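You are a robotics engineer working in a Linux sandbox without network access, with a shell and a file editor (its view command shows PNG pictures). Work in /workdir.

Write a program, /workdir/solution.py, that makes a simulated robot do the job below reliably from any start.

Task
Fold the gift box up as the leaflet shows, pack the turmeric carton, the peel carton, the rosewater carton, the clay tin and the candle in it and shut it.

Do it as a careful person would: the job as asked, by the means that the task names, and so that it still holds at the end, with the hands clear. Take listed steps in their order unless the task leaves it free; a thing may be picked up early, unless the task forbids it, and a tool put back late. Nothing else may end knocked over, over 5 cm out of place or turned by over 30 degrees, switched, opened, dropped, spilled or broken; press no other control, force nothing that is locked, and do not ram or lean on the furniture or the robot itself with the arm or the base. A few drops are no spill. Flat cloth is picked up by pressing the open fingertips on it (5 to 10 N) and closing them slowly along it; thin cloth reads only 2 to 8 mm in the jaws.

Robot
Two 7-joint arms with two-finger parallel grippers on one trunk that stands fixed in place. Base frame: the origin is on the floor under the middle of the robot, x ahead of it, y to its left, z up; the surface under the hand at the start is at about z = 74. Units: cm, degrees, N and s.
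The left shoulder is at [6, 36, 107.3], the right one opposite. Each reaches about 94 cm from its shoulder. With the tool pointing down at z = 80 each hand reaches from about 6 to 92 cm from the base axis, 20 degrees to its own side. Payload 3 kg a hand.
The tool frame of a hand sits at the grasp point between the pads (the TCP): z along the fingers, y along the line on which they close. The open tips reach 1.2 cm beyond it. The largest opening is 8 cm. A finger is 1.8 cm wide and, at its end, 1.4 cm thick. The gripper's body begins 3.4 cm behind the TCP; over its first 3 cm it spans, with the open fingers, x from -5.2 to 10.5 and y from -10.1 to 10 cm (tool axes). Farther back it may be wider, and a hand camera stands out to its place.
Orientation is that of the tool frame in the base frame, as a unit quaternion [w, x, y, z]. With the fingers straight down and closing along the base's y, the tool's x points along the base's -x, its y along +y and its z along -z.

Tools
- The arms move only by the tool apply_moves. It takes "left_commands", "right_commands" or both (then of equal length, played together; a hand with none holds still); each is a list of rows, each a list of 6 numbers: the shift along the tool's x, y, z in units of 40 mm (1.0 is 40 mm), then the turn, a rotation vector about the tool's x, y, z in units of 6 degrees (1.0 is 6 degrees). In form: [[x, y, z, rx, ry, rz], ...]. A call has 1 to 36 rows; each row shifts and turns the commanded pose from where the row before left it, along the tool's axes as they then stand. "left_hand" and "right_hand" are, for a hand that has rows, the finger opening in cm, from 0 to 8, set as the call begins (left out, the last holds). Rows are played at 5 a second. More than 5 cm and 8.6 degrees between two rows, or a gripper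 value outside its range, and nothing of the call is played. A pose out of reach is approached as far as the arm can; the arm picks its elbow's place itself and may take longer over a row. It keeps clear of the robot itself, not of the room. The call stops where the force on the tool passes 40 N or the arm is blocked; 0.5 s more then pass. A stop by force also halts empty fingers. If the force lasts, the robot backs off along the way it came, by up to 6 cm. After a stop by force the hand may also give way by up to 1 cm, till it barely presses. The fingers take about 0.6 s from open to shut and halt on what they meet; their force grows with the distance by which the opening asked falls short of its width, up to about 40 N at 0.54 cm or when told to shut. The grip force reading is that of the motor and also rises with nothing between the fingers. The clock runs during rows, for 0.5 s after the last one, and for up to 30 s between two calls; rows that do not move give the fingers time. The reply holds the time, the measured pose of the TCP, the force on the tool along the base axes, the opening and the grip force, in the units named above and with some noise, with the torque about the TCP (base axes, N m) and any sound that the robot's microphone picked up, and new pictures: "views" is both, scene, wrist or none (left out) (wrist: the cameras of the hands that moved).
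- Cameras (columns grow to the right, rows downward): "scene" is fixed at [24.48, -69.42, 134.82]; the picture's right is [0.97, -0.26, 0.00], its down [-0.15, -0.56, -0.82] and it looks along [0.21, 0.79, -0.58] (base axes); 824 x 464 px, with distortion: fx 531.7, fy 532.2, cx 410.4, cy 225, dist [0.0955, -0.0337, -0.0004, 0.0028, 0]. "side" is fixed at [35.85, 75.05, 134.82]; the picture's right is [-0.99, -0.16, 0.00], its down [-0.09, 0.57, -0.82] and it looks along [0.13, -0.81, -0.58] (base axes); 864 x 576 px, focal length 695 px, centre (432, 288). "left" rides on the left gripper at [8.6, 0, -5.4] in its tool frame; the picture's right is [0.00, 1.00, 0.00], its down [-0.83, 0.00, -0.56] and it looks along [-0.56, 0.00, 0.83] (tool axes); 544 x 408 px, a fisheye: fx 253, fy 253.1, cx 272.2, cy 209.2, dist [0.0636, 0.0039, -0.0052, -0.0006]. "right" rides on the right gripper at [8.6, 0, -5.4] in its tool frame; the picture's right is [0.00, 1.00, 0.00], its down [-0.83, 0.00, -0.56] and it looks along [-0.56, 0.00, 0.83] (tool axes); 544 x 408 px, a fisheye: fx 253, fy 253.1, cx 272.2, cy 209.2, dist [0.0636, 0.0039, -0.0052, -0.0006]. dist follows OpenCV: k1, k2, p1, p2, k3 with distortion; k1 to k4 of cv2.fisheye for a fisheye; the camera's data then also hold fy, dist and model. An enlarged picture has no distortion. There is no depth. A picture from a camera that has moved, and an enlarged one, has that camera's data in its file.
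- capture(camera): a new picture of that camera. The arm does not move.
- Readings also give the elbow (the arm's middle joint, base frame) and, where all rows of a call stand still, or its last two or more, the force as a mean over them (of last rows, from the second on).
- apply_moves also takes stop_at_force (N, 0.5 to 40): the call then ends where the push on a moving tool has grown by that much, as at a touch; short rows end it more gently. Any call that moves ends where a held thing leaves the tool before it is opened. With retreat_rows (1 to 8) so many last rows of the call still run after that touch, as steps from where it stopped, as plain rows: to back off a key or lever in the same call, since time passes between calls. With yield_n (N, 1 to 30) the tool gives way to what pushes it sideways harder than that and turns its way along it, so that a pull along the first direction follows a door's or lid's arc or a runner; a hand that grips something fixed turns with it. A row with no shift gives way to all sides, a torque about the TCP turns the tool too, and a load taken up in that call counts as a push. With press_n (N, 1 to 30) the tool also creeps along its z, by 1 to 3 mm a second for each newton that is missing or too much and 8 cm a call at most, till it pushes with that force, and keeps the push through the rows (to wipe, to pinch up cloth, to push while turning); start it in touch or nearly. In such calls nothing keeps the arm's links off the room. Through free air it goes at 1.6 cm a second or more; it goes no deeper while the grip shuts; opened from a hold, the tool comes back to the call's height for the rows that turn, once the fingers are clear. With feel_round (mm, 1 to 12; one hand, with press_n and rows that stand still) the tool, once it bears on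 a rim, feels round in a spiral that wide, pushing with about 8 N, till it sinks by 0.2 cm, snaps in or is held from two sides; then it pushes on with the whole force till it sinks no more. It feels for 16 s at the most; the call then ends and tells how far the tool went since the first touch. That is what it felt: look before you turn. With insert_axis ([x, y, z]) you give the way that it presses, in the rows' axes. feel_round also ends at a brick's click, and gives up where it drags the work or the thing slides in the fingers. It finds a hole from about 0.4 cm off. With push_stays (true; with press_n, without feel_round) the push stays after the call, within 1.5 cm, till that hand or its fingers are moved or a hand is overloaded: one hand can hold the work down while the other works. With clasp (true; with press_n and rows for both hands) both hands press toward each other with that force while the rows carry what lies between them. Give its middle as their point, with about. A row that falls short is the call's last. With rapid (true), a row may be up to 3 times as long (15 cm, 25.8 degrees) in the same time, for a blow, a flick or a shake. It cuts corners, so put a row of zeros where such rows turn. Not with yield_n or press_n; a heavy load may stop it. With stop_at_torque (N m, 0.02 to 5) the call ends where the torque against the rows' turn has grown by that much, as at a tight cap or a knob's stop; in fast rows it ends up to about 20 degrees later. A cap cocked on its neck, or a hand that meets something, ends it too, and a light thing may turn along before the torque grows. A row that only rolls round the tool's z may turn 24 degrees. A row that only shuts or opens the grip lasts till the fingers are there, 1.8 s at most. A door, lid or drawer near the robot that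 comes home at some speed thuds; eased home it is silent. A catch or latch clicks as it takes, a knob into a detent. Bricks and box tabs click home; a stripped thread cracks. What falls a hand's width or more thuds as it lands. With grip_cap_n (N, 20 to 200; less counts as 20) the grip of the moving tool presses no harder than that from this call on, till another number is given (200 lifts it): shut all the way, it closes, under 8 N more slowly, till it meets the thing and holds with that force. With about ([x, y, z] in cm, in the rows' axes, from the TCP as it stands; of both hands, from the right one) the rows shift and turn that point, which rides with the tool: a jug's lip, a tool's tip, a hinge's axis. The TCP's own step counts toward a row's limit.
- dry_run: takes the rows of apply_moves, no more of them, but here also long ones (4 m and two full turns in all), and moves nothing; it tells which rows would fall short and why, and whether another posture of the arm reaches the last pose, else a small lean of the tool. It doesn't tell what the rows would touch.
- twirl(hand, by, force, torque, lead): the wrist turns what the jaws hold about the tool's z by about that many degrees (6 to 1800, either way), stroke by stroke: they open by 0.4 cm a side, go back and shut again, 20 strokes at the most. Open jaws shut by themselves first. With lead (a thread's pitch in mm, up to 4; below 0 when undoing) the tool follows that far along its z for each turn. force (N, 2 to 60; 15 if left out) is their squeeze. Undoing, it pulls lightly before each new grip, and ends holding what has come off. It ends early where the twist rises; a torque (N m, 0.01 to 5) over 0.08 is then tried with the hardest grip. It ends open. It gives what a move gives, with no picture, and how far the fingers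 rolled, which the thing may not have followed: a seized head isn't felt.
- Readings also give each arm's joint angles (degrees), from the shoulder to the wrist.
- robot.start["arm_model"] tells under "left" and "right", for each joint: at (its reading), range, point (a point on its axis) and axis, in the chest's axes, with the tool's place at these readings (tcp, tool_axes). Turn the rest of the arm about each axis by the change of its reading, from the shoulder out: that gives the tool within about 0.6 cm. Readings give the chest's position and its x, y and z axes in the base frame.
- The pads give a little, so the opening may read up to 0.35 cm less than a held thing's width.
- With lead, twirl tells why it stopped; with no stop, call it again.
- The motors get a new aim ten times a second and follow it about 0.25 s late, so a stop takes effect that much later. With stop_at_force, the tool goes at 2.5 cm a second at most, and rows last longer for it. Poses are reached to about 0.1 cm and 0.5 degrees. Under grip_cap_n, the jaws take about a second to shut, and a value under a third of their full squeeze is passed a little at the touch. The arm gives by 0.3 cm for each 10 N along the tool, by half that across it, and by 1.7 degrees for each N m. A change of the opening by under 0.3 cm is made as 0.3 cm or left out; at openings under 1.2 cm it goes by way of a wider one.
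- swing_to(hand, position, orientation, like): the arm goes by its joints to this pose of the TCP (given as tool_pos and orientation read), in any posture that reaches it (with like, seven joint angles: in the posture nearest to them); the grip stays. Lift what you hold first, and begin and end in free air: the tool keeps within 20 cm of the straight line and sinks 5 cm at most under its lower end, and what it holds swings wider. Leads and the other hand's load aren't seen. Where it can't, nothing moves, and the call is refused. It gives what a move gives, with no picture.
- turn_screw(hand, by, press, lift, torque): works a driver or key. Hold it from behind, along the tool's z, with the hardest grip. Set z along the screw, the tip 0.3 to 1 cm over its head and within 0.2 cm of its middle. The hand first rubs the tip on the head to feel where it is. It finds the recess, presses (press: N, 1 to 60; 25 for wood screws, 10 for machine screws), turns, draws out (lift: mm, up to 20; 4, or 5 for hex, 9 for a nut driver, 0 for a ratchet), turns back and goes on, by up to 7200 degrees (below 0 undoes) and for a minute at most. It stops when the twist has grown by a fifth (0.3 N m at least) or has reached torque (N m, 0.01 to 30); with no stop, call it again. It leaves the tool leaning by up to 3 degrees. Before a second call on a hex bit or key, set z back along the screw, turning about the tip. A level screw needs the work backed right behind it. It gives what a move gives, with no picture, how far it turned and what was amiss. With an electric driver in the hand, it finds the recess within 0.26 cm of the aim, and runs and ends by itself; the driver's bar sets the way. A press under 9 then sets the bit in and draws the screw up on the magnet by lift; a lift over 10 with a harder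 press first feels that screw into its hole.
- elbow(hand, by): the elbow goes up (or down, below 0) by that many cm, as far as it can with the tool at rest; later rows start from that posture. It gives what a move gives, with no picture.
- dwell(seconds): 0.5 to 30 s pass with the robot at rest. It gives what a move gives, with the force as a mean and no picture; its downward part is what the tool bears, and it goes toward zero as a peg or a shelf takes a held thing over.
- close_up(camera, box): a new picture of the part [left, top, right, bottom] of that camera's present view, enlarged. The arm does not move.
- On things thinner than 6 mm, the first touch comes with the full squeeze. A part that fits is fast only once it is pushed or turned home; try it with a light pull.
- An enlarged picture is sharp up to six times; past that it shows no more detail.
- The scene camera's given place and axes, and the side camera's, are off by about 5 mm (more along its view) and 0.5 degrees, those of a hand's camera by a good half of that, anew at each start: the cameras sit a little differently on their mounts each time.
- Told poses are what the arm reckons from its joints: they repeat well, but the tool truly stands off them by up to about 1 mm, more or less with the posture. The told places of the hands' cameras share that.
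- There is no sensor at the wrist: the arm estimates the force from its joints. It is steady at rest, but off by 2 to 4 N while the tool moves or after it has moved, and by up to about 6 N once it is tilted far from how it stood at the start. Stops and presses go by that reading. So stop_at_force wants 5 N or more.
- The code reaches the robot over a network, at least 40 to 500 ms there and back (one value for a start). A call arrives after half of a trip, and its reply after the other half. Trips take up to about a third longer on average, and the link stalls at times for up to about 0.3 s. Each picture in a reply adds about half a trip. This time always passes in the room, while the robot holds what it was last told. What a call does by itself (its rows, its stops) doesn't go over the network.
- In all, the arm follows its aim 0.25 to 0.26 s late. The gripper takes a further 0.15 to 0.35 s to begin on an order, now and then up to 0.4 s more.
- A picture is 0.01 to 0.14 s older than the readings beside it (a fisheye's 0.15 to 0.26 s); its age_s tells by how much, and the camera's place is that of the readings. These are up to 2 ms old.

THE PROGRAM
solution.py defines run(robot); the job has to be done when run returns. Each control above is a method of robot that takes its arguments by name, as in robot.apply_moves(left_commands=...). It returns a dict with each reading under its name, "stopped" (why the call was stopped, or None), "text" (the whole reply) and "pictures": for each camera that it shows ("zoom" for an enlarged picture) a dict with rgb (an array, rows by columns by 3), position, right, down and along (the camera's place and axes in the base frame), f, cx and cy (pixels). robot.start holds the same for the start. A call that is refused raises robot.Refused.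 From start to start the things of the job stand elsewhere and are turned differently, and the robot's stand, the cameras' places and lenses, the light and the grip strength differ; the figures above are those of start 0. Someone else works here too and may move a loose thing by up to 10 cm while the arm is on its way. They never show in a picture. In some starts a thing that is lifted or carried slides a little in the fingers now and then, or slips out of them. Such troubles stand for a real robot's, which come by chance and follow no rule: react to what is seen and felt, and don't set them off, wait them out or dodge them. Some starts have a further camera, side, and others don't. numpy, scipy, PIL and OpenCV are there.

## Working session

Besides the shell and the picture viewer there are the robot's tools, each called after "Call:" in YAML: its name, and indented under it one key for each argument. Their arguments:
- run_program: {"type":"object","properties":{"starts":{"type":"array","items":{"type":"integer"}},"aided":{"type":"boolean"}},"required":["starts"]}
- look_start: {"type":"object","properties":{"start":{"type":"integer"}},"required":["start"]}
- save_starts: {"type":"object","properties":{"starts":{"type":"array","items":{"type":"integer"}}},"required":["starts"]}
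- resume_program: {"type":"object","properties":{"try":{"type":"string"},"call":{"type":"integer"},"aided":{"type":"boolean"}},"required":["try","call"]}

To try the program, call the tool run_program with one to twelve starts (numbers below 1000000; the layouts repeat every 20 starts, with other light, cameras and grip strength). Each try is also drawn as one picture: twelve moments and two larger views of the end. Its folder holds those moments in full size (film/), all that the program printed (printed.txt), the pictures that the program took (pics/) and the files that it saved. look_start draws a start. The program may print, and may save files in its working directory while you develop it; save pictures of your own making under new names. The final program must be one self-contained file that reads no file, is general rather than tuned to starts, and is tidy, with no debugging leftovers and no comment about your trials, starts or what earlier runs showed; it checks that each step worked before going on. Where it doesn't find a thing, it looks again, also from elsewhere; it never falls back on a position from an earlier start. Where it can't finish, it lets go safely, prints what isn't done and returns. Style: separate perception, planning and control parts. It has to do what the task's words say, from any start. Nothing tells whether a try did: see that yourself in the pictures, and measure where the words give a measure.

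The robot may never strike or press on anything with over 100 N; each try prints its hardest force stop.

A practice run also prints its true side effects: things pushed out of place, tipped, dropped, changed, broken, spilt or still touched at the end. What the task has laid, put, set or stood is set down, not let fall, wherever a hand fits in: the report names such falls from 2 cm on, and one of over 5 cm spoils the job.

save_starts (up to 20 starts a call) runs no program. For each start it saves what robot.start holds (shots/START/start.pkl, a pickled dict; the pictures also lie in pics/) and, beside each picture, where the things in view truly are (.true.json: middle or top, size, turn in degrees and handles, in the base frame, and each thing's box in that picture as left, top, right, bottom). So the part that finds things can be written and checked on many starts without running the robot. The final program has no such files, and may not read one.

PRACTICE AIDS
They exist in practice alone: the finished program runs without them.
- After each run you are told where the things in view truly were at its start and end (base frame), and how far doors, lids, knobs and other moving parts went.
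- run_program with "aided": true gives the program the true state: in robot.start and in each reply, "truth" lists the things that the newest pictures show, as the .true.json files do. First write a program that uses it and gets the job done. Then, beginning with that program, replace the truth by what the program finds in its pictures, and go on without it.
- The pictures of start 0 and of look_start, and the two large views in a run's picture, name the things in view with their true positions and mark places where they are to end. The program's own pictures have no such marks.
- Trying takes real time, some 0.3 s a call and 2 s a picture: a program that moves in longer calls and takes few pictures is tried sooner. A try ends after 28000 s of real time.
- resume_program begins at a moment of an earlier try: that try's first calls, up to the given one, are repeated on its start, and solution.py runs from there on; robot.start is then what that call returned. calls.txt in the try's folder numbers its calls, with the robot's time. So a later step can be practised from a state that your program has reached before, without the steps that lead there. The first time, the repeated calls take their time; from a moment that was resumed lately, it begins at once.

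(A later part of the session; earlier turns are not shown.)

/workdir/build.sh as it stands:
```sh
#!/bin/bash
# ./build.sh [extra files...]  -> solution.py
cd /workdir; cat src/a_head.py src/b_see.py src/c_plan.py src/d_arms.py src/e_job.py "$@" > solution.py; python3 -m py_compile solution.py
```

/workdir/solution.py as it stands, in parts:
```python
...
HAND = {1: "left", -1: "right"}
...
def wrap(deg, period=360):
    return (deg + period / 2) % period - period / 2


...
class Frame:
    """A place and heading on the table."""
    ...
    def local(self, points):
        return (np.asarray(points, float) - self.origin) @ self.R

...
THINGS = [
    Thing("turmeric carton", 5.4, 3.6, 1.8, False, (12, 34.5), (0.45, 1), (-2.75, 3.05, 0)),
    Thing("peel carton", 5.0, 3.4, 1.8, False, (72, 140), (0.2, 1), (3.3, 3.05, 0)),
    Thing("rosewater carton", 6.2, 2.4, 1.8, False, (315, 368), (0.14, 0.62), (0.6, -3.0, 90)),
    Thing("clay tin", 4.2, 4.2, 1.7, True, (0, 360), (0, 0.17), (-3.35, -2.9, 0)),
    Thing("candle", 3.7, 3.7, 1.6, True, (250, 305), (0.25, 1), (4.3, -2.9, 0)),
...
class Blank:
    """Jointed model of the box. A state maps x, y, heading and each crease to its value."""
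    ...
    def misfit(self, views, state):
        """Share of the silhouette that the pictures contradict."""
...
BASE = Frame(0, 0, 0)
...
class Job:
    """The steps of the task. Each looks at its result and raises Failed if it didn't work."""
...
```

```bash
cd /workdir && head -c 1500 runs/052_start0/calls.txt; echo; cat runs/052_start0/printed.txt | head -30; grep -h "    J" runs/0[34]*/printed.txt | tail -20; sed -n 150,400p dev/steps.py
```

```text
1 3.5 s apply_moves
2 3.7 s capture
3 4.0 s capture
4 6.1 s apply_moves
5 6.3 s capture
6 6.6 s capture
7 10.3 s apply_moves
8 10.5 s capture
9 10.9 s capture
10 16.3 s apply_moves
11 16.5 s capture
12 16.9 s capture
13 20.5 s apply_moves
14 24.2 s apply_moves
15 24.4 s capture
16 26.5 s apply_moves
17 26.7 s capture
18 28.7 s apply_moves
19 28.9 s capture

    J [-1.7, 52.1, 27.9, 98.3, -22.3, 33.0, -61.1] [-37.9, 31.2, 69.2, 153.7, -65.9, 29.6, -93.4]
    mv(g,h,[O(-.15,1.9,3,0)],step=.3,turn=2); st(g,B,'in',h); look(g,B,'z')
    mv(g,h,[O(-.15,1.9,.9,0)]*8,0,grip_cap_n=30,step=.5); st(g,B,'click',h)
    p,R=g.cmd[h]; mv(g,h,[(p,R)]*3+[(p+UP*6,R)],4,step=1.5); look(g,B,'z')
def front_pose(B,s,v,z): return B.at((-7.1,s*v,z),-UP,U,s*V)
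def grab_front(g,B,s,v=4.0,z=2):
    h=HAND[s]; travel(g,h,front_pose(B,s,v,6.5),4); mv(g,h,[front_pose(B,s,v,z)],step=1.5)
    mv(g,h,[front_pose(B,s,v,z)]*5,0,grip_cap_n=200)
def over_x(g,B,s,c,o,w,top,wait,tl=10):
    h=HAND[s]; c=np.array(c,float); r=w-1.15
    X=lambda x,z:B.at(c+o*x+UP*z,lean(o,tl),np.cross(o,UP),o,(-.9,0,1.2))
    A=lambda a:X(r*cd(a)+.15*sd(a),.15+r*sd(a)-.15*cd(a)+.3*np.clip((a-150)/30,0,1))
    p,R=g.cmd[h]; mv(g,h,[(p+B.R@o*1.8,R),(p+B.R@o*4,R)],step=.9); st(g,B,'off',h)
    travel(g,h,X(w+.7,.6),0,z=79)
    mv(g,h,[X(w*cd(a)+.15*sd(a)-.25,max(.6,w*sd(a)-.9)) for a in np.arange(20,75,7)]+[A(a) for a in np.linspace(80,top,15)],step=.6)
    if wait: g.note(g.r.dwell(seconds=wait))
    st(g,B,'over',h)
    mv(g,h,[A(a) for a in np.arange(top,80,-14)]+[X(2,5)],step=1.2); st(g,B,'off',h)
def over_y(g,B,s,c,o,w,top,wait,tl=15):
    h=HAND[s]; c=np.array(c,float); r=w-1.15
    X=lambda x,z,tl=tl:B.at(c+o*x+UP*z,lean(o,tl),-o,s*V,(0,1.35,1.2))
    A=lambda a:X(r*cd(a)+.15*sd(a),.15+r*sd(a)-.15*cd(a)+.3*np.clip((a-150)/30,0,1),np.interp(a,[100,170],[tl,0]))
    p,R=g.cmd[h]; mv(g,h,[(p+B.R@o*1.8,R),(p+B.R@o*3,R)],step=.9); st(g,B,'off',h)
    travel(g,h,X(w+.7,.85),0,z=82)
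    mv(g,h,[X(w*cd(a)+.15*sd(a)-.25,max(.85,w*sd(a)-.9)) for a in np.arange(20,75,7)]+[A(a) for a in np.linspace(80,top,15)],step=.6)
    if wait: g.note(g.r.dwell(seconds=wait))
    st(g,B,'over',h)
    mv(g,h,[A(a) for a in np.arange(top,80,-14)]+[X(2,5)],step=1.2); st(g,B,'off',h)
def wing(g,B,s,top=178,wait=5):
    hold(g,B,-s,(23,-s*4.0),lean(-s*V,15),U,-s*V,depth=.85); st(g,B,'hold',HAND[-s])
    edge_lift(g,B,s,(18.3,s*7.7,0),s*V,4.1,cam=-B.m*U)
    over_x(g,B,s,(19.5,s*7.7,0),s*V,4.1,top,wait)
def lift_x(g,B,s,c,o,w,pen=.55,tl=1,log=(),upto=60):
    h=HAND[s]; c=np.array(c,float)
    X=lambda x,z,tl=tl:B.at(c+o*x+UP*z,lean(o,tl),np.cross(o,UP),o,(-.9,0,1.2))
    travel(g,h,X(w+.4,1.5),0)
    mv(g,h,[X(*q) for q in line((w+.4,1.5),(w+.4,.2),.45)+line((w+.4,.2),(w+.3,0),.1)+line((w+.3,0),(w-pen*.7,0),.08)],hold=1); st(g,B,'edge',h)
    P=lambda a:X((w-pen)*cd(a),w*sd(a)*(1-.3*pen/w))
    a0=0
    for a in list(log)+[upto]:
        mv(g,h,[P(b) for b in np.arange(a0+2,a+.1,2)]); a0=a; st(g,B,f'a{a}',h)
def on_x(g,B,s,c,o,w,top,wait,a0=25,tl=10):
    h=HAND[s]; c=np.array(c,float); r=w-1.15
    X=lambda x,z:B.at(c+o*x+UP*z,lean(o,tl),np.cross(o,UP),o,(-.9,0,1.2))
    A=lambda a:X(r*cd(a)+.15*sd(a),.15+r*sd(a)-.15*cd(a)+.3*np.clip((a-150)/30,0,1))
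    mv(g,h,[X(w+.6,3),X(w+.6,.6)],step=.7); st(g,B,'off',h)
    mv(g,h,[X(w*cd(a)+.15*sd(a)-.25,max(.6,w*sd(a)-.9)) for a in np.arange(a0,75,7)]+[A(a) for a in np.linspace(80,top,15)],step=.6)
    if wait: g.note(g.r.dwell(seconds=wait))
    st(g,B,'over',h)
    mv(g,h,[A(a) for a in np.arange(top,80,-14)]+[X(2,5)],step=1.2); st(g,B,'off',h)
def pry(g,B,s,c,o,w,cam,d=3.3,top=24,depth=.9,gap=.3,log=(3,8,16)):
    h=HAND[s]; c=np.array(c,float); o=np.array(o,float)
    P=lambda ph,op,z:B.at(c-o*(d+1.35)+UP*(.3+z),lean(-o,ph),o,cam,(0,-(op/2+1.35),1.2))
    op0=d+w+gap
    def span(ph):
        return (d+1.35)*cd(ph)+math.sqrt(w*w-((d+1.35)*sd(ph))**2)-1.35
    travel(g,h,P(-1,op0,2),op0)
    mv(g,h,[P(-1,op0,0),P(-1,op0,-depth)],step=.5,hold=2); st(g,B,'press',h)
    mv(g,h,[P(-1,op0,-depth)]*2+[P(-1,d+w,-depth)]*4,0,grip_cap_n=20); st(g,B,'shut',h)
    a0=0
    for a in list(log)+[top]:
        mv(g,h,[P(b,span(b),-depth) for b in np.arange(a0+1,a+.1,1)],hold=1); a0=a; st(g,B,f'ph{a} span{span(a):.2f}',h)
    op=g.last[h+'_opening']
    mv(g,h,[P(top,op,-depth),P(top,op,.3)],min(8,op+.6),step=.5); st(g,B,'rel',h)
    mv(g,h,[P(top,op,1.5),P(top,op,6)],8,step=1.5); st(g,B,'up',h)
def hold1(g,B,s,p,e,out,depth=1.2,ln=17,pitch=5.5):
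    """one finger of the open hand presses at p; the hand's middle lies toward e"""
    h=HAND[s]; z=unit(lean(out,ln)+unit(e)*sd(pitch))
    P=lambda d:B.at((p[0],p[1],.3+d),z,e,out,(.9,-5.35,1.2))
    travel(g,h,P(2),8); mv(g,h,[P(0),P(-depth)],step=.5,hold=1)
def pad_lift(g,B,s,c,o,w,cam,op=6.5,upto=46,log=(),pen=.65):
    h=HAND[s]; c=np.array(c,float); o=np.array(o,float); t0=math.degrees(.36/op)
    T=lambda r,z,tl=t0:B.at(c+o*r+UP*z,lean(o,tl),o,cam,(0,op/2,1.2))
    travel(g,h,T(w+.4,1.5),op,out=B.R@V*s*6)
    mv(g,h,[T(*q) for q in line((w+.4,1.5),(w+.4,.25),.45)+line((w+.4,.25),(w+.35,.02),.12)+line((w+.35,.02),(w-.3,.02),.08)],hold=1); st(g,B,'edge',h,HAND[-s])
    def P(a):
        q=np.interp(a,[0,7,25,upto],[.3,pen,pen,.4])
        return T((w-q)*cd(a),.02+(w-.25)*sd(a),t0+10*max(0,a-15)/(upto-15))
    a0=0
    for a in list(log)+[upto]:
        mv(g,h,[P(b) for b in np.arange(a0+1,a+.1,1 if a<=12 else 2)]); a0=a; st(g,B,f'a{a}',h,HAND[-s])
def pad_lift(g,B,s,c,o,w,cam,op=6.5,tops=(13,32,52),pen=.75,rock=False):
    h=HAND[s]; c=np.array(c,float); o=np.array(o,float); t0=math.degrees(.36/op)
    def T(r,z,a=0):
        tl=t0+8*max(0,a-20)/30
        if rock: tl=math.degrees(math.asin((.2-z)/(op+1.35*(z>.2)))) if z>.02 else t0
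        return B.at(c+o*r+UP*z,lean(o,tl),o,cam,(0,op/2,1.2))
    p,R=T(w+.4,.02); travel(g,h,(p+UP*1.4,R),op,out=B.R@V*s*6)
    mv(g,h,[(p+UP*.7,R),(p+UP*.25,R),(p+UP*.1,R),(p,R)]+[T(*q) for q in line((w+.4,.02),(w-.3,.02),.1)],hold=1); st(g,B,'edge',h,HAND[-s])
    z0=0
    for top in tops:
        P=lambda a:T((w-np.interp(a,[0,6,25,55],[q0,pen,pen,pen-.3]))*cd(a),.02+(w-.25)*sd(a),a)
        path=[P(a) for a in np.arange(2,top+.1,2)]
        mv(g,h,path,hold=0); st(g,B,f'a{top}',h,HAND[-s])
        if top!=tops[-1]:
            z=.02+(w-.25)*sd(top)
            mv(g,h,[T(*q) for q in line((w*cd(top),z),(w+.3,z*.8),.5)+line((w+.3,z*.8),(w+.3,.1),.5)+line((w+.3,.1),(w-.3,.1),.2)]); st(g,B,'seat',h)
def on_pad(g,B,s,c,o,w,cam,op,a0,top,wait):
    h=HAND[s]; c=np.array(c,float); o=np.array(o,float)
    def A(a):
        r=np.interp(a,[a0,95],[w-.4,w-1.15])
        return B.at(c+o*(r*cd(a)+.15*sd(a))+UP*(.15+r*sd(a)-.15*cd(a)),lean(o,np.interp(a,[a0,90,140],[-15,8,3])),o,cam,(0,op/2,1.2))
    mv(g,h,[A(a) for a in np.linspace(a0+5,95,9)],turn=4); st(g,B,'95',h)
    mv(g,h,[A(a) for a in np.linspace(100,top,10)])
    g.note(g.r.dwell(seconds=wait)); st(g,B,'over',h)
    p,R=A(85); mv(g,h,[A(a) for a in np.arange(top,84,-14)]+[(p+B.R@o,R),(p+B.R@o+UP*3,R)],step=1.2); st(g,B,'off',h)
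def front_pose(B,s,v,z,ln=0): return B.at((-7.1,s*v,z),lean(s*V,ln),U,s*V)
def grab_front(g,B,s,v=4.0,z=2,ln=0):
    h=HAND[s]; travel(g,h,front_pose(B,s,v,7,ln),4); mv(g,h,[front_pose(B,s,v,z,ln)],step=1.5)
    mv(g,h,[front_pose(B,s,v,z,ln)]*5,0,grip_cap_n=200)
def pad_lift(g,B,s,c,o,w,cam,op=6.5,tops=(16,28,54),pen=.7,rock=False,q0=.3):
    h=HAND[s]; c=np.array(c,float); o=np.array(o,float); t0=math.degrees(.33/op)
    def T(r,z,a=0):
        tl=t0+8*max(0,a-28)/26
        if rock: tl=math.degrees(math.asin((.25-z)/(op+1.35*(z>.25)))) if z>0 else t0
        return B.at(c+o*r+UP*z,lean(o,tl),o,cam,(0,op/2,1.2))
    p,R=T(w+.5,-.03); travel(g,h,(p+UP*1.4,R),op,out=B.R@V*s*6)
    path=[(p+UP*.7,R)]
    for top in tops:
        path+=[(p+UP*.3,R),(p+UP*.1,R),(p,R)]+[T(*q) for q in line((w+.5,-.03),(w-q0,-.03),.13)]
        mv(g,h,path,hold=1); st(g,B,'edge',h)
        P=lambda a:T((w-np.interp(a,[0,6,25,55],[q0,pen,pen,pen-.3]))*cd(a),(w-.25)*sd(a),a)
        mv(g,h,[P(a) for a in np.arange(2,top+.1,2)]); st(g,B,f'a{top}',h)
        z=(w-.25)*sd(top)
        path=[T(*q) for q in line(((w-pen)*cd(top),z),(w+.6,z),.5)+[(w+.6,z)]*2+line((w+.6,z),(w+.5,.6),.5)]
def raise_lid(g,B,s,top=104,wait=6,ln=25,v=1):
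    h=HAND[s]; k=HAND[-s]; held=g.cmd[k]; up=lambda z:(held[0]+UP*z,held[1])
    X=lambda u,z:B.at((u,s*v,z),lean(U,ln),V,-U,(.9,0,1.2))
    def A(a):
        if a<65: return X(7.4+18.45*cd(a)-1.5*sd(ln),.15+18.45*sd(a)-1.5*cd(ln))
        return X(7.4+17*cd(a)+.15*sd(a),.15+17*sd(a))
    travel(g,h,X(27.5,1.3),0,z=82)
    mv(g,k,[up(2.7)],step=1); st(g,B,'up',k)
    mv(g,h,[X(25.3,1.3)],step=.6); st(g,B,'under',h,k)
    g.go(**{h:[A(10),A(14)],k:[up(1),up(0)]},step=.5); st(g,B,'down',h,k)
    mv(g,h,[A(a) for a in np.arange(18,61,4)],step=1.5); st(g,B,'60',h,k)
    mv(g,h,[A(a) for a in np.arange(64,top+.1,4)],step=1.5)
    g.note(g.r.dwell(seconds=wait)); st(g,B,'top',h,k)
    p,R=A(44); mv(g,h,[A(a) for a in np.arange(top-6,43,-6)]+[(p+B.R@U*2.5,R),(p+B.R@U*2.5+UP*10,R)],step=2.5); st(g,B,'off',h)
def raise_lid(g,B,s,top=102,wait=6,ln=8,v=2):
    h=HAND[s]; k=HAND[-s]; held=g.cmd[k]; up=lambda z:(held[0]+UP*z,held[1])
    X=lambda u,z,ln=ln:B.at((u,s*v,z),lean(U,ln),U,s*V,(0,4,1.2))
    def A(a):
        r=np.interp(a,[30,70],[18.4,18.2]); return X(7.4+r*cd(a)+.2*sd(a),.15+r*sd(a)-.7,np.interp(a,[30,95],[ln,28]))
    travel(g,h,X(27,.9),8,z=82)
    mv(g,k,[up(1.4)],step=1); st(g,B,'up',k)
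    mv(g,h,[X(25.7,.9)],step=.5); st(g,B,'under',h,k)
    g.go(**{h:[A(6),A(8)],k:[up(.7),up(0)]},step=.5); st(g,B,'down',h,k)
    mv(g,h,[A(a) for a in np.arange(12,61,4)],step=1.5); st(g,B,'60',h,k)
    mv(g,h,[A(a) for a in np.arange(64,top+.1,4)],step=1.5)
    g.note(g.r.dwell(seconds=wait)); st(g,B,'top',h,k)
    p,R=A(50); mv(g,h,[A(a) for a in np.arange(top-6,49,-6)]+[(p+B.R@U*1.5,R),(p+B.R@U*1.5+UP*10,R)],step=2.5); st(g,B,'off',h)
def raise_lid(g,B,s,top=98,wait=20,ln=8,v=2):
    h=HAND[s]; k=HAND[-s]; held=g.cmd[k]; up=lambda z:(held[0]+UP*z,held[1])
    X=lambda u,z,ln=ln:B.at((u,s*v,z),lean(U,ln),U,s*V,(0,4,1.2))
    def A(a):
        r=np.interp(a,[8,30,60],[18.45,18.65,18.8]); return X(7.4+r*cd(a)+.2*sd(a),.15+r*sd(a)-.7,np.interp(a,[30,95],[ln,32]))
    travel(g,h,X(27,.9),8,z=82)
    mv(g,k,[up(1.4)],step=1)
    mv(g,h,[X(25.7,.9)],step=.5)
    g.go(**{h:[A(6),A(8)],k:[up(.7),up(0)]},step=.5); st(g,B,'down',h,k)
    mv(g,h,[A(a) for a in np.arange(12,33,4)],step=1.5); st(g,B,'32',h,k)
    mv(g,h,[A(a) for a in np.arange(36,61,4)],step=1.5); st(g,B,'60',h,k)
    mv(g,h,[A(a) for a in np.arange(64,85,4)],step=1.5); st(g,B,'84',h,k)
    mv(g,h,[A(a) for a in np.arange(86,top+.1,4)],step=1.5); st(g,B,'top',h,k)
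    g.note(g.r.dwell(seconds=wait)); st(g,B,'top',h,k)
    p,R=A(56); mv(g,h,[A(a) for a in np.arange(top-6,55,-6)]+[(p+B.R@U*2,R),(p+B.R@U*2+UP*10,R)],step=2.5); st(g,B,'off',h)
def side_pose(B,s,u,z,pitch): return B.at((u,s*8.15,z),lean(-U,pitch),V,-U)
def grab_side(g,B,s,u=-4.0,z=3.3,pitch=30):
    h=HAND[s]; p,R=side_pose(B,s,u,z,pitch); travel(g,h,(p-R[:,2]*4,R),3,z=84); mv(g,h,[(p,R)],step=1.4)
    mv(g,h,[(p,R)]*5,0,grip_cap_n=200)
def lid_pose(B,s,b,l,v=2,r=11.8,ln=None,dz=0):
    a=b+l; H=np.array([7.4+4.8*cd(b),.15+4.8*sd(b)]); d=np.array([cd(a),sd(a)]); n=np.array([sd(a),-cd(a)])
    if ln is None: ln=np.interp(a,[50,100,135,170],[8,22,18,0])
    if a<90-ln: q=H+13.9*d+.15*n-(13.9-r)*np.array([sd(ln),cd(ln)])
    else: q=H+r*d+.15*n
    return B.at((q[0],s*v,q[1]+dz),lean(U,ln),U,s*V,(0,4,1.2))
def shut(g,B,s):
    h=HAND[s]; k=HAND[-s]; L=lambda b,l,**kw:lid_pose(B,s,b,l,**kw)
    travel(g,h,L(32,6),8,z=97)
    mv(g,h,[L(b,13) for b in np.arange(34,91,4)],step=1.5); st(g,B,'up',h,k)
    mv(g,h,[L(90,l) for l in np.arange(16,29,3)],step=1.5); st(g,B,"28",h,k)
    p,R=g.cmd[k]; mv(g,k,[(p,R)]*4+[(p-R[:,2]*3.5,R),(p-R[:,2]*3.5-B.R@V*s*12,R)],2,step=1.7); st(g,B,'free',h)
    away(g,B,-s,u=-5)
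    for a,b in((30,55),(58,70),(72,78),(80,85),(87,90)):
        mv(g,h,[L(90,l) for l in np.arange(a,b+.1,1.5)]); g.cap('scene'); st(g,B,f'l{b}',h)
    mv(g,h,[L(90,90,dz=-.25)],step=.1,hold=2); st(g,B,'press',h)
    mv(g,h,[L(90,90,dz=-.6)],step=.1,hold=2); st(g,B,'press',h)
    mv(g,h,[L(90,90,dz=1)],step=.4,hold=2); st(g,B,'lift',h)
    mv(g,h,[L(90,90,dz=14)],step=1.5,hold=2); g.cap('scene'); st(g,B,'lift',h)
    away(g,B,s); g.cap('scene'); st(g,B,'end')
def lid_pose(B,s,b,l,v=2,r=None,ln=None,dz=0):
    a=b+l; H=np.array([7.4+4.8*cd(b),.15+4.8*sd(b)]); d=np.array([cd(a),sd(a)]); n=np.array([sd(a),-cd(a)])
    if ln is None: ln=np.interp(a,[50,100,150,175],[4,20,20,14])
    if r is None: r=np.interp(a,[100,165],[11.9,9.6])
    if a<90-ln: q=H+13.9*d+.15*n-(13.9-r)*np.array([sd(ln),cd(ln)])
    else: q=H+r*d+(.15+max(0,1.8*sd(ln-180+a)))*n
    return B.at((q[0],s*v,q[1]+dz),lean(U,ln),V,U,(-.9,0,1.2))
def brace(g,B,s,v=2.6,ln=20,depth=.7):
    h=HAND[s]; P=lambda d:B.at((-7.55,s*v,5.1+d),lean(-U,ln),V,-U,(-.25,0,1.2))
    travel(g,h,P(1.5),8,z=84); mv(g,h,[P(0),P(-depth)],step=.5,hold=1)
def shut(g,B,s):
    h=HAND[s]; k=HAND[-s]; L=lambda b,l,**kw:lid_pose(B,s,b,l,**kw)
    travel(g,h,L(32,6),0,z=97)
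    mv(g,h,[L(b,13) for b in np.arange(34,91,4)],step=1.5); st(g,B,'up',h,k)
    for a,b in((16,30),(32,56),(58,70),(72,78),(79.5,85.5),(87,90)):
        mv(g,h,[L(90,l) for l in np.arange(a,b+.1,2 if b<72 else 1.5)]); st(g,B,f'l{b}',h,k)
        assert np.linalg.norm(B.inv(g.truth['gift box']['centre'])[:2])<2
    mv(g,h,[L(90,90,dz=-.25)],step=.1,hold=2); st(g,B,'press',h)
    mv(g,h,[L(90,90,dz=-.6)],step=.1,hold=2); st(g,B,'press',h)
    mv(g,h,[L(90,90,dz=1)],step=.4,hold=2); st(g,B,'lift',h)
    mv(g,h,[L(90,90,dz=14)],step=1.5,hold=2); st(g,B,'lift',h)
    away(g,B,s); away(g,B,-s); g.cap('scene'); st(g,B,'end')
def lid_pose(B,s,b,l,v=3.6,r=None,ln=None,dz=0):
    a=b+l; H=np.array([7.4+4.8*cd(b),.15+4.8*sd(b)]); d=np.array([cd(a),sd(a)]); n=np.array([sd(a),-cd(a)])
    if ln is None: ln=np.interp(a,[50,100,150,175],[4,20,20,18])
    if r is None: r=np.interp(a,[100,165],[11.9,9.6])
    if a<90-ln: q=H+13.9*d+.15*n-(13.9-r)*np.array([sd(ln),cd(ln)])
    else: q=H+r*d+(.15+max(0,1.8*sd(ln-180+a)))*n
    return B.at((q[0],s*v,q[1]+dz),lean(U,ln),V,U,(-.9,0,1.2))
def brace(g,B,s,v=3.3,ln=22,depth=.7):
    h=HAND[s]; P=lambda d:B.at((-7.55,s*v,5.1+d),lean(-U,ln),V,-U,(-.25,0,1.2))
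    travel(g,h,P(1.5),6.5,z=84); mv(g,h,[P(0),P(-depth)],step=.5,hold=1)
def chain(b,l):
    """flap hinge (u,z) and lid hinge"""
    H=np.array([7.4+4.8*cd(b),.15+4.8*sd(b)]); return H+13.78*np.array([cd(b+l),sd(b+l)]),H
def raise_flap(g,B,s,v=2,wait=8):
    h=HAND[s]; k=HAND[-s]; held=g.cmd[k]; tilt=lambda d:turned(B,held,(-7.55,0,0),V,-d)
    X=lambda q,ln,op=8:B.at((q[0],s*v,q[1]),lean(U,ln),U,s*V,(0,op/2,1.2))
    def A(b,l):
        a=b+l; ln=np.interp(a,[10,58,85,102],[16,32,25,0]); C,H=chain(b,l); d=np.array([cd(a),sd(a)]); n=np.array([sd(a),-cd(a)])
        if a<90-ln: return X(C+3.92*d+.15*n-np.interp(a,[5,58],[1.9,1.1])*np.array([sd(ln),cd(ln)]),ln)
        return X(C+np.interp(a,[58,100],[2.8,1.5])*d+.15*n,ln)
    travel(g,h,X((31,.5),16),8,z=82)
    mv(g,k,[tilt(4.6)],turn=1.5); st(g,B,'tilt',k); print(B.inv(g.truth['lid flap']['centre']))
    mv(g,h,[X((29.35,.5),16)],step=.5); st(g,B,'under',h,k)
    g.go(**{h:[A(5,3),A(7,4)],k:[tilt(2.3),tilt(0)]},step=.5); st(g,B,'down',h,k)
    mv(g,h,[A(b,min(12,b*.5)) for b in np.arange(10,31,4)],step=1.7); st(g,B,'30',h,k)
    mv(g,h,[A(b,12) for b in np.arange(34,59,4)],step=1.7); st(g,B,'58',h,k)
    mv(g,h,[A(b,12) for b in np.arange(62,91,4)],step=1.7); st(g,B,'90',h,k)
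    assert g.truth['lid']['pivot'][2]>78 and g.truth['lid']['centre'][2]>83
    def G(b,l,f,op=0,sl=0):
        C,H=chain(b,l); a=b+l+f; q=C+1.5*np.array([cd(a),sd(a)])+(op/2-.15 if op else 0)*np.array([-sd(a),cd(a)])
        z=lean(U,90-a); return B.at((q[0],s*v,q[1]),z*cd(sl)-s*V*sd(sl),np.cross(z,V),s*V)
    mv(g,h,[G(90,12,0,8,15)],turn=4)
    for op in(6,4,2): mv(g,h,[G(90,12,0,op,15)],op,step=1.2)
    mv(g,h,[G(90,12,0,0,15)]*3,.6); mv(g,h,[G(90,12,0,0,15)]*4,0,grip_cap_n=20); st(g,B,'straddle',h,k)
    F=lambda b:G(b,15,np.interp(b,[10,90],[101,0]),0,15)
    mv(g,h,[F(b) for b in np.arange(86,49,-4)]); st(g,B,'fold',h,k)
    mv(g,h,[F(b) for b in np.arange(46,9,-4)],hold=10); st(g,B,'fold',h,k)
    mv(g,h,[G(b,15,f,0,15) for b,f in zip(np.linspace(10,33,8),np.linspace(101,58,8))]); st(g,B,'back',h,k)
    p,R=g.cmd[h]; mv(g,h,[(p,R)]*3+[(p-R[:,2]*5,R)],4,step=1.5); st(g,B,'off',h)
```

```bash
cd /workdir && cat > dev/harness.py <<'EOF'


# ---------------------------------------------------------------- development harness
import pickle as _pk, sys as _sys, base64 as _b64, time as _time, traceback as _tb, zlib as _zl
RESUME=None; STOP_AFTER=99
_SKIP=('move','move_both','reach','persist','run','<lambda>','travel','call','_where','fold','look','slide','views_from','grip','wait','wrapped')
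def _where():
    f=_sys._getframe(); out=[]
    while f:
        n=f.f_code.co_name
        if f.f_globals is globals() and n not in _SKIP: out.append(n+(':%d'%f.f_lineno if not out else ''))
        f=f.f_back
    return '<'.join(out[:2])
_AB=lambda n:''.join(w[0] for w in n.replace('gift box ','').replace('lid wing','wing').replace('lid flap','flap').split()) if n not in('gift box lid','lid') else 'lid'
_f=lambda a,n=1:'('+' '.join(f'{x:.{n}f}' for x in a)+')'
class Spy:
    def __init__(s,robot):
        s.r=robot; s.Refused=robot.Refused; s.start=robot.start; s.n=0; s.T={}; s.seen={}; s.calls=[]; s.pics=[]; s.out=open('log.txt','w'); s.job=None; s.note(robot.start)
    def say(s,*a): print(*a,file=s.out); s.out.flush()
    def note(s,r):
        for t in r.get('truth') or []: s.T[t['name']]=t
    def box(s):
        b=s.T.get('gift box')
        return Frame(*b['centre'][:2],b['yaw']+90) if b else (s.job.eyes.box if s.job.eyes.state else BASE)
    def changes(s):
        out=''
        for n,t in s.T.items():
            if 'now' in t: v=(t['now'],); tol=.9
            elif 'centre' in t and 'yaw' in t: v=(*t['centre'],t['yaw']/5,t['tilt']/5); tol=.15
            else: continue
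            o=s.seen.get(n)
            if o is None or max(abs(a-b) for a,b in zip(v,o))>tol:
                s.seen[n]=v
                if o is not None or len(v)==1 and abs(v[0])>1:
                    out+=f' {_AB(n)}={v[0]:.0f}' if len(v)==1 else f" {n.split()[0 if n!='gift box' else 1]}{_f(v[:3])}y{wrap(t['yaw']+(90 if n=='gift box' else 0)):.0f}t{t['tilt']}"
        return out
    def __getattr__(s,name):
        def call(**k):
            w=_where(); r=getattr(s.r,name)(**k); s.n+=1; s.note(r)
            s.calls.append((s.n,name,w,k,{a:b for a,b in r.items() if a!='pictures'}))
            if name=='capture':
                p=dict(r['pictures'][k['camera']]); p['rgb']=cv2.imencode('.png',p['rgb'])[1].tobytes()
                s.pics.append((s.n,w,k['camera'],p,dict(s.T),dict(s.job.eyes.state or {}),{h:m.copy() for h,m in s.job.eyes.fitter.mounts.items()}))
                c=s.changes()
                if c: s.say(f'[{s.n}] capture |{c}')
                return r
            B=s.box(); line=f"[{s.n} {r['time_s']:.0f}s] {w}"
            for side,h in HAND.items():
                if h+'_commands' in k or k.get('hand')==h or name=='dwell':
                    p=np.array(r[h+'_tool_pos']); q=r[h+'_orientation']; R=Rotation.from_quat([*q[1:],q[0]]).as_matrix()
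                    line+=f" {h[0].upper()} t{_f(B.local(p+R[:,2]*1.2),2)} e{_f((p-s.job.arms.aim[side][0])@B.R,2)} F{_f(np.array(r[h+'_wrist_force'])@B.R,0)} o{r[h+'_opening']}"
            snd=[l for l in r['text'].split('\n') if l.strip() and not l.startswith(('time_s','left_','right_','chest','left joints','right joints','pictures','truth'))]
            s.say(line,'|'+s.changes(),*snd)
            return r
        return call
def _spy_on(cls,name,after):
    old=getattr(cls,name)
    def wrapped(self,*a,**k):
        t=_time.process_time()
        try: r=old(self,*a,**k)
        except Failed as e: SPY.say('   FAILED in',name,e); raise
        after(self,r,_time.process_time()-t,*a,**k); return r
    setattr(cls,name,wrapped)
def _state(eyes,r,t,views,*a,**k):
    if not eyes.state: return SPY.say('   SEE nothing')
    B=SPY.box(); T={_AB(n):x['now'] for n,x in SPY.T.items() if 'now' in x}
    SPY.say(f"   SEE {t:.1f}s box{_f((eyes.box.x,eyes.box.y,eyes.box.heading))} err{_f(B.local(eyes.box.origin)[:2],2)}{wrap(eyes.box.heading-B.heading):.1f} misfit {eyes.blank.misfit(views,eyes.state):.4f}",
        *[f'{_AB(n)}={eyes.state[n]:.0f}/{T.get(_AB(n),np.nan):.0f}' for n in Blank.CREASES if abs(eyes.state[n])>2 or abs(T.get(_AB(n),0))>2])
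def _thing(eyes,r,t,views,thing):
    x=SPY.T.get(thing.name); p=eyes.things.get(thing)
    SPY.say('   THING',thing.name,r,*([_f((p.x,p.y,p.heading))] if r else []),*([f"err{_f(p.origin[:2]-x['centre'][:2],2)}{wrap(p.heading-x['yaw'],180):.0f}"] if r and x else []))
_spy_on(Eyes,'follow_box',_state); _spy_on(Eyes,'find_blank',_state); _spy_on(Eyes,'find_thing',_thing)
_spy_on(Eyes,'box_stayed',lambda e,r,t,v:SPY.say(f'   STAYED {r} {t:.1f}s misfit {e.blank.misfit([v],e.state):.4f}'))
_letgo=Job.let_go
def _lg(self):
    SPY.say('   LETGO',repr(_sys.exc_info()[1])); print(f'  [{SPY.n}] let go:',_sys.exc_info()[1]); _letgo(self)
Job.let_go=_lg
_steps=Job.steps; CKPT={}
def _pack(job):
    e=job.eyes
    return dict(n=SPY.n,state=e.state and dict(e.state),things={t.name:(p.x,p.y,p.heading,p.origin[2]) for t,p in e.things.items()},mounts={h:m.tolist() for h,m in e.fitter.mounts.items()},bare=e.bare.tolist(),stand=e.stand.tolist(),
                packed=[t.name for t in job.packed],aim={s:(p.tolist(),R.tolist()) for s,(p,R) in job.arms.aim.items()},T=SPY.T.copy())
def _unpack(job,c):
    e=job.eyes; by={t.name:t for t in THINGS}; SPY.n=c['n']; SPY.T={**c['T'],**SPY.T}
    e.state=c['state']; e.things={by[n]:Frame(*p) for n,p in c['things'].items()}; e.fitter.mounts={h:np.array(m) for h,m in c['mounts'].items()}
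    e.bare=np.array(c['bare']); e.stand=np.array(c['stand']).reshape(-1,3); job.packed=[by[n] for n in c['packed']]; job.arms.aim={s:(np.array(p),np.array(R)) for s,(p,R) in c['aim'].items()}
def _dev_steps(job):
    SPY.job=job; steps=_steps(job); first=0
    if RESUME: first,c=_pk.loads(_zl.decompress(_b64.b64decode(RESUME))); _unpack(job,c)
    def wrap_step(k,what,f):
        def wrapped():
            CKPT[k]=_pack(job); SPY.say(f'== {k} {what} (after call {SPY.n})'); f()
        return what,wrapped
    return [wrap_step(k,*st) for k,st in enumerate(steps) if first<=k<=STOP_AFTER]
Job.steps=_dev_steps
_run=run
def run(robot):
    global SPY
    SPY=Spy(robot)
    try: _run(SPY)
    except Exception: print(_tb.format_exc()[-900:])
    finally:
        CKPT[max(CKPT)+1]=_pack(SPY.job)
        print('calls',SPY.n,'time',SPY.calls[-1][4].get('time_s'))
        _pk.dump(CKPT,open('ckpt.pkl','wb')); _pk.dump(SPY.calls,open('calls.pkl','wb')); _pk.dump(SPY.pics,open('pics.pkl','wb'))
EOF
cat > dv.sh <<'EOF'
#!/bin/bash
# ./dv.sh [TRY FIRST_STEP] [LAST_STEP] [extra.py] -> solution.py with harness
cd /workdir
python3 - "$@" <<'PY'
import sys,pickle,zlib,base64
a=sys.argv[1:]; out=''
ex=[x for x in a if x.endswith('.py')]; a=[x for x in a if x not in ex]
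if len(a)>=2:
    c=pickle.load(open(f'runs/{a[0]}/ckpt.pkl','rb'))[int(a[1])]
    out+=f"RESUME={base64.b64encode(zlib.compress(pickle.dumps((int(a[1]),c)))).decode()!r}\n"; print('resume',a[0],'call',c['n']); a=a[2:]
if a: out+=f'STOP_AFTER={a[0]}\n'
for x in ex: out+=open(x).read()
open('/tmp/opt.py','w').write(out)
PY
./build.sh dev/harness.py /tmp/opt.py
EOF
chmod +x dv.sh; ./dv.sh 2; tail -3 solution.py
```

```text
        print('calls',SPY.n,'time',SPY.calls[-1][4].get('time_s'))
        _pk.dump(CKPT,open('ckpt.pkl','wb')); _pk.dump(SPY.calls,open('calls.pkl','wb')); _pk.dump(SPY.pics,open('pics.pkl','wb'))
STOP_AFTER=2
```

Call:
run_program:
  starts: [3]
  aided: true

```text
start 3: the program ran to its end; ended at 244 s after 116 calls; force stops 0; side effects: none; picture: runs/053_start3/film.png
truly, at the start (base frame, cm): gift box middle [45.1, -0.8, 74.1], turned -96.0 degrees; turmeric carton middle [51.7, 15.2, 74.9], turned -16.0 degrees; gift box inside top [45.3, -0.8, 74.3], turned -96.0 degrees; peel carton middle [40.9, 24.1, 74.9], turned 159.0 degrees; rosewater carton middle [50.3, 22.2, 74.9], turned 11.0 degrees; clay tin middle [43.6, -24.2, 74.8], turned 99.0 degrees; candle middle [56.2, -21.9, 74.8], turned -135.0 degrees; gift box left side middle [46.2, 9.8, 74.1], turned to -0.0 degrees (shut 90.0, open 0.0); gift box left front ear middle [36.3, 10.7, 74.1], turned to -0.0 degrees (shut 90.0, open 0.0); gift box left back ear middle [55.9, 8.8, 74.1], turned to 0.0 degrees (shut 90.0, open 0.0); gift box right back ear middle [53.8, -12.2, 74.1], turned to 0.0 degrees (shut 90.0, open 0.0); gift box right side middle [44.1, -11.3, 74.1], turned to -0.0 degrees (shut 90.0, open 0.0); gift box right lid wing middle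 [63.5, -12.2, 74.1], turned to 0.0 degrees (shut 90.0, open 0.0); gift box right front ear middle [34.2, -10.3, 74.1], turned to -0.0 degrees (shut 90.0, open 0.0); gift box left lid wing middle [65.4, 6.8, 74.1], turned to 0.0 degrees (shut 90.0, open 0.0); gift box front wall middle [35.4, 0.2, 74.1], turned to -0.0 degrees (shut 90.0, open 0.0)
truly, at the end (base frame, cm): gift box middle [40.8, -1.6, 74.2], turned -96.0 degrees; turmeric carton middle [61.2, 20.0, 74.9], turned 0.0 degrees; gift box inside top [40.9, -1.6, 74.3], turned -96.0 degrees; peel carton middle [40.9, 24.1, 74.9], turned 159.0 degrees; rosewater carton middle [50.3, 22.2, 74.9], turned 11.0 degrees; clay tin middle [43.6, -24.2, 74.8], turned 99.0 degrees; candle middle [55.0, -23.9, 74.8], turned -169.0 degrees; gift box left side middle [41.6, 6.5, 76.6], turned to 90.4 degrees (shut 90.0, open 0.0); gift box left back ear middle [51.2, 6.7, 76.6], turned to -25.6 degrees (shut 90.0, open 0.0); gift box right side middle [39.7, -12.1, 74.2], turned to 0.0 degrees (shut 90.0, open 0.0); gift box left front ear middle [32.1, 8.7, 76.6], turned to -25.6 degrees (shut 90.0, open 0.0); gift box right back ear middle [49.4, -13.1, 74.2], turned to 0.0 degrees (shut 90.0, open 0.0); gift box right front ear middle [29.8, -11.1, 74.2], turned to 0.0 degrees (shut 90.0, open 0.0); gift box back wall middle [50.6, -2.6, 74.2], turned to -0.0 degrees (shut 90.0, open 0.0); gift box right lid wing middle [59.1, -13.1, 74.2], turned to 0.0 degrees (shut 90.0, open 0.0); gift box left lid wing middle [61.1, 5.9, 74.2], turned to 0.0 degrees (shut 90.0, open 0.0)
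truly, parts that move: gift box left side turns from 90 (shut) to 0 (open) degrees: -0 at the start, -0 to 151.9 on the way, 90.4 at the end; gift box left front ear turns from 90 (shut) to 0 (open) degrees: -0 at the start, -49.4 to -0 on the way, -25.6 at the end; gift box left back ear turns from 90 (shut) to 0 (open) degrees: 0 at the start, -49.3 to 0 on the way, -25.6 at the end; gift box right back ear turns from 90 (shut) to 0 (open) degrees: 0 at the start, 0 to 0 on the way, 0 at the end; gift box right side turns from 90 (shut) to 0 (open) degrees: -0 at the start, -0 to -0 on the way, 0 at the end; gift box right lid wing turns from 90 (shut) to 0 (open) degrees: 0 at the start, 0 to 0 on the way, 0 at the end; gift box right front ear turns from 90 (shut) to 0 (open) degrees: -0 at the start, -0 to -0 on the way, 0 at the end; gift box left lid wing turns from 90 (shut) to 0 (open) degrees: 0 at the start, 0 to 0 on the way, 0 at the end
  [94] let go: the box has been moved
  [100] let go: the box has been moved
  [106] let go: the box has been moved
  [112] let go: the box has been moved
  [116] let go: folding the right side: the box has been moved
Stopped: folding the right side: the box has been moved. Not done: fold the sides up
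calls 116 time None
```

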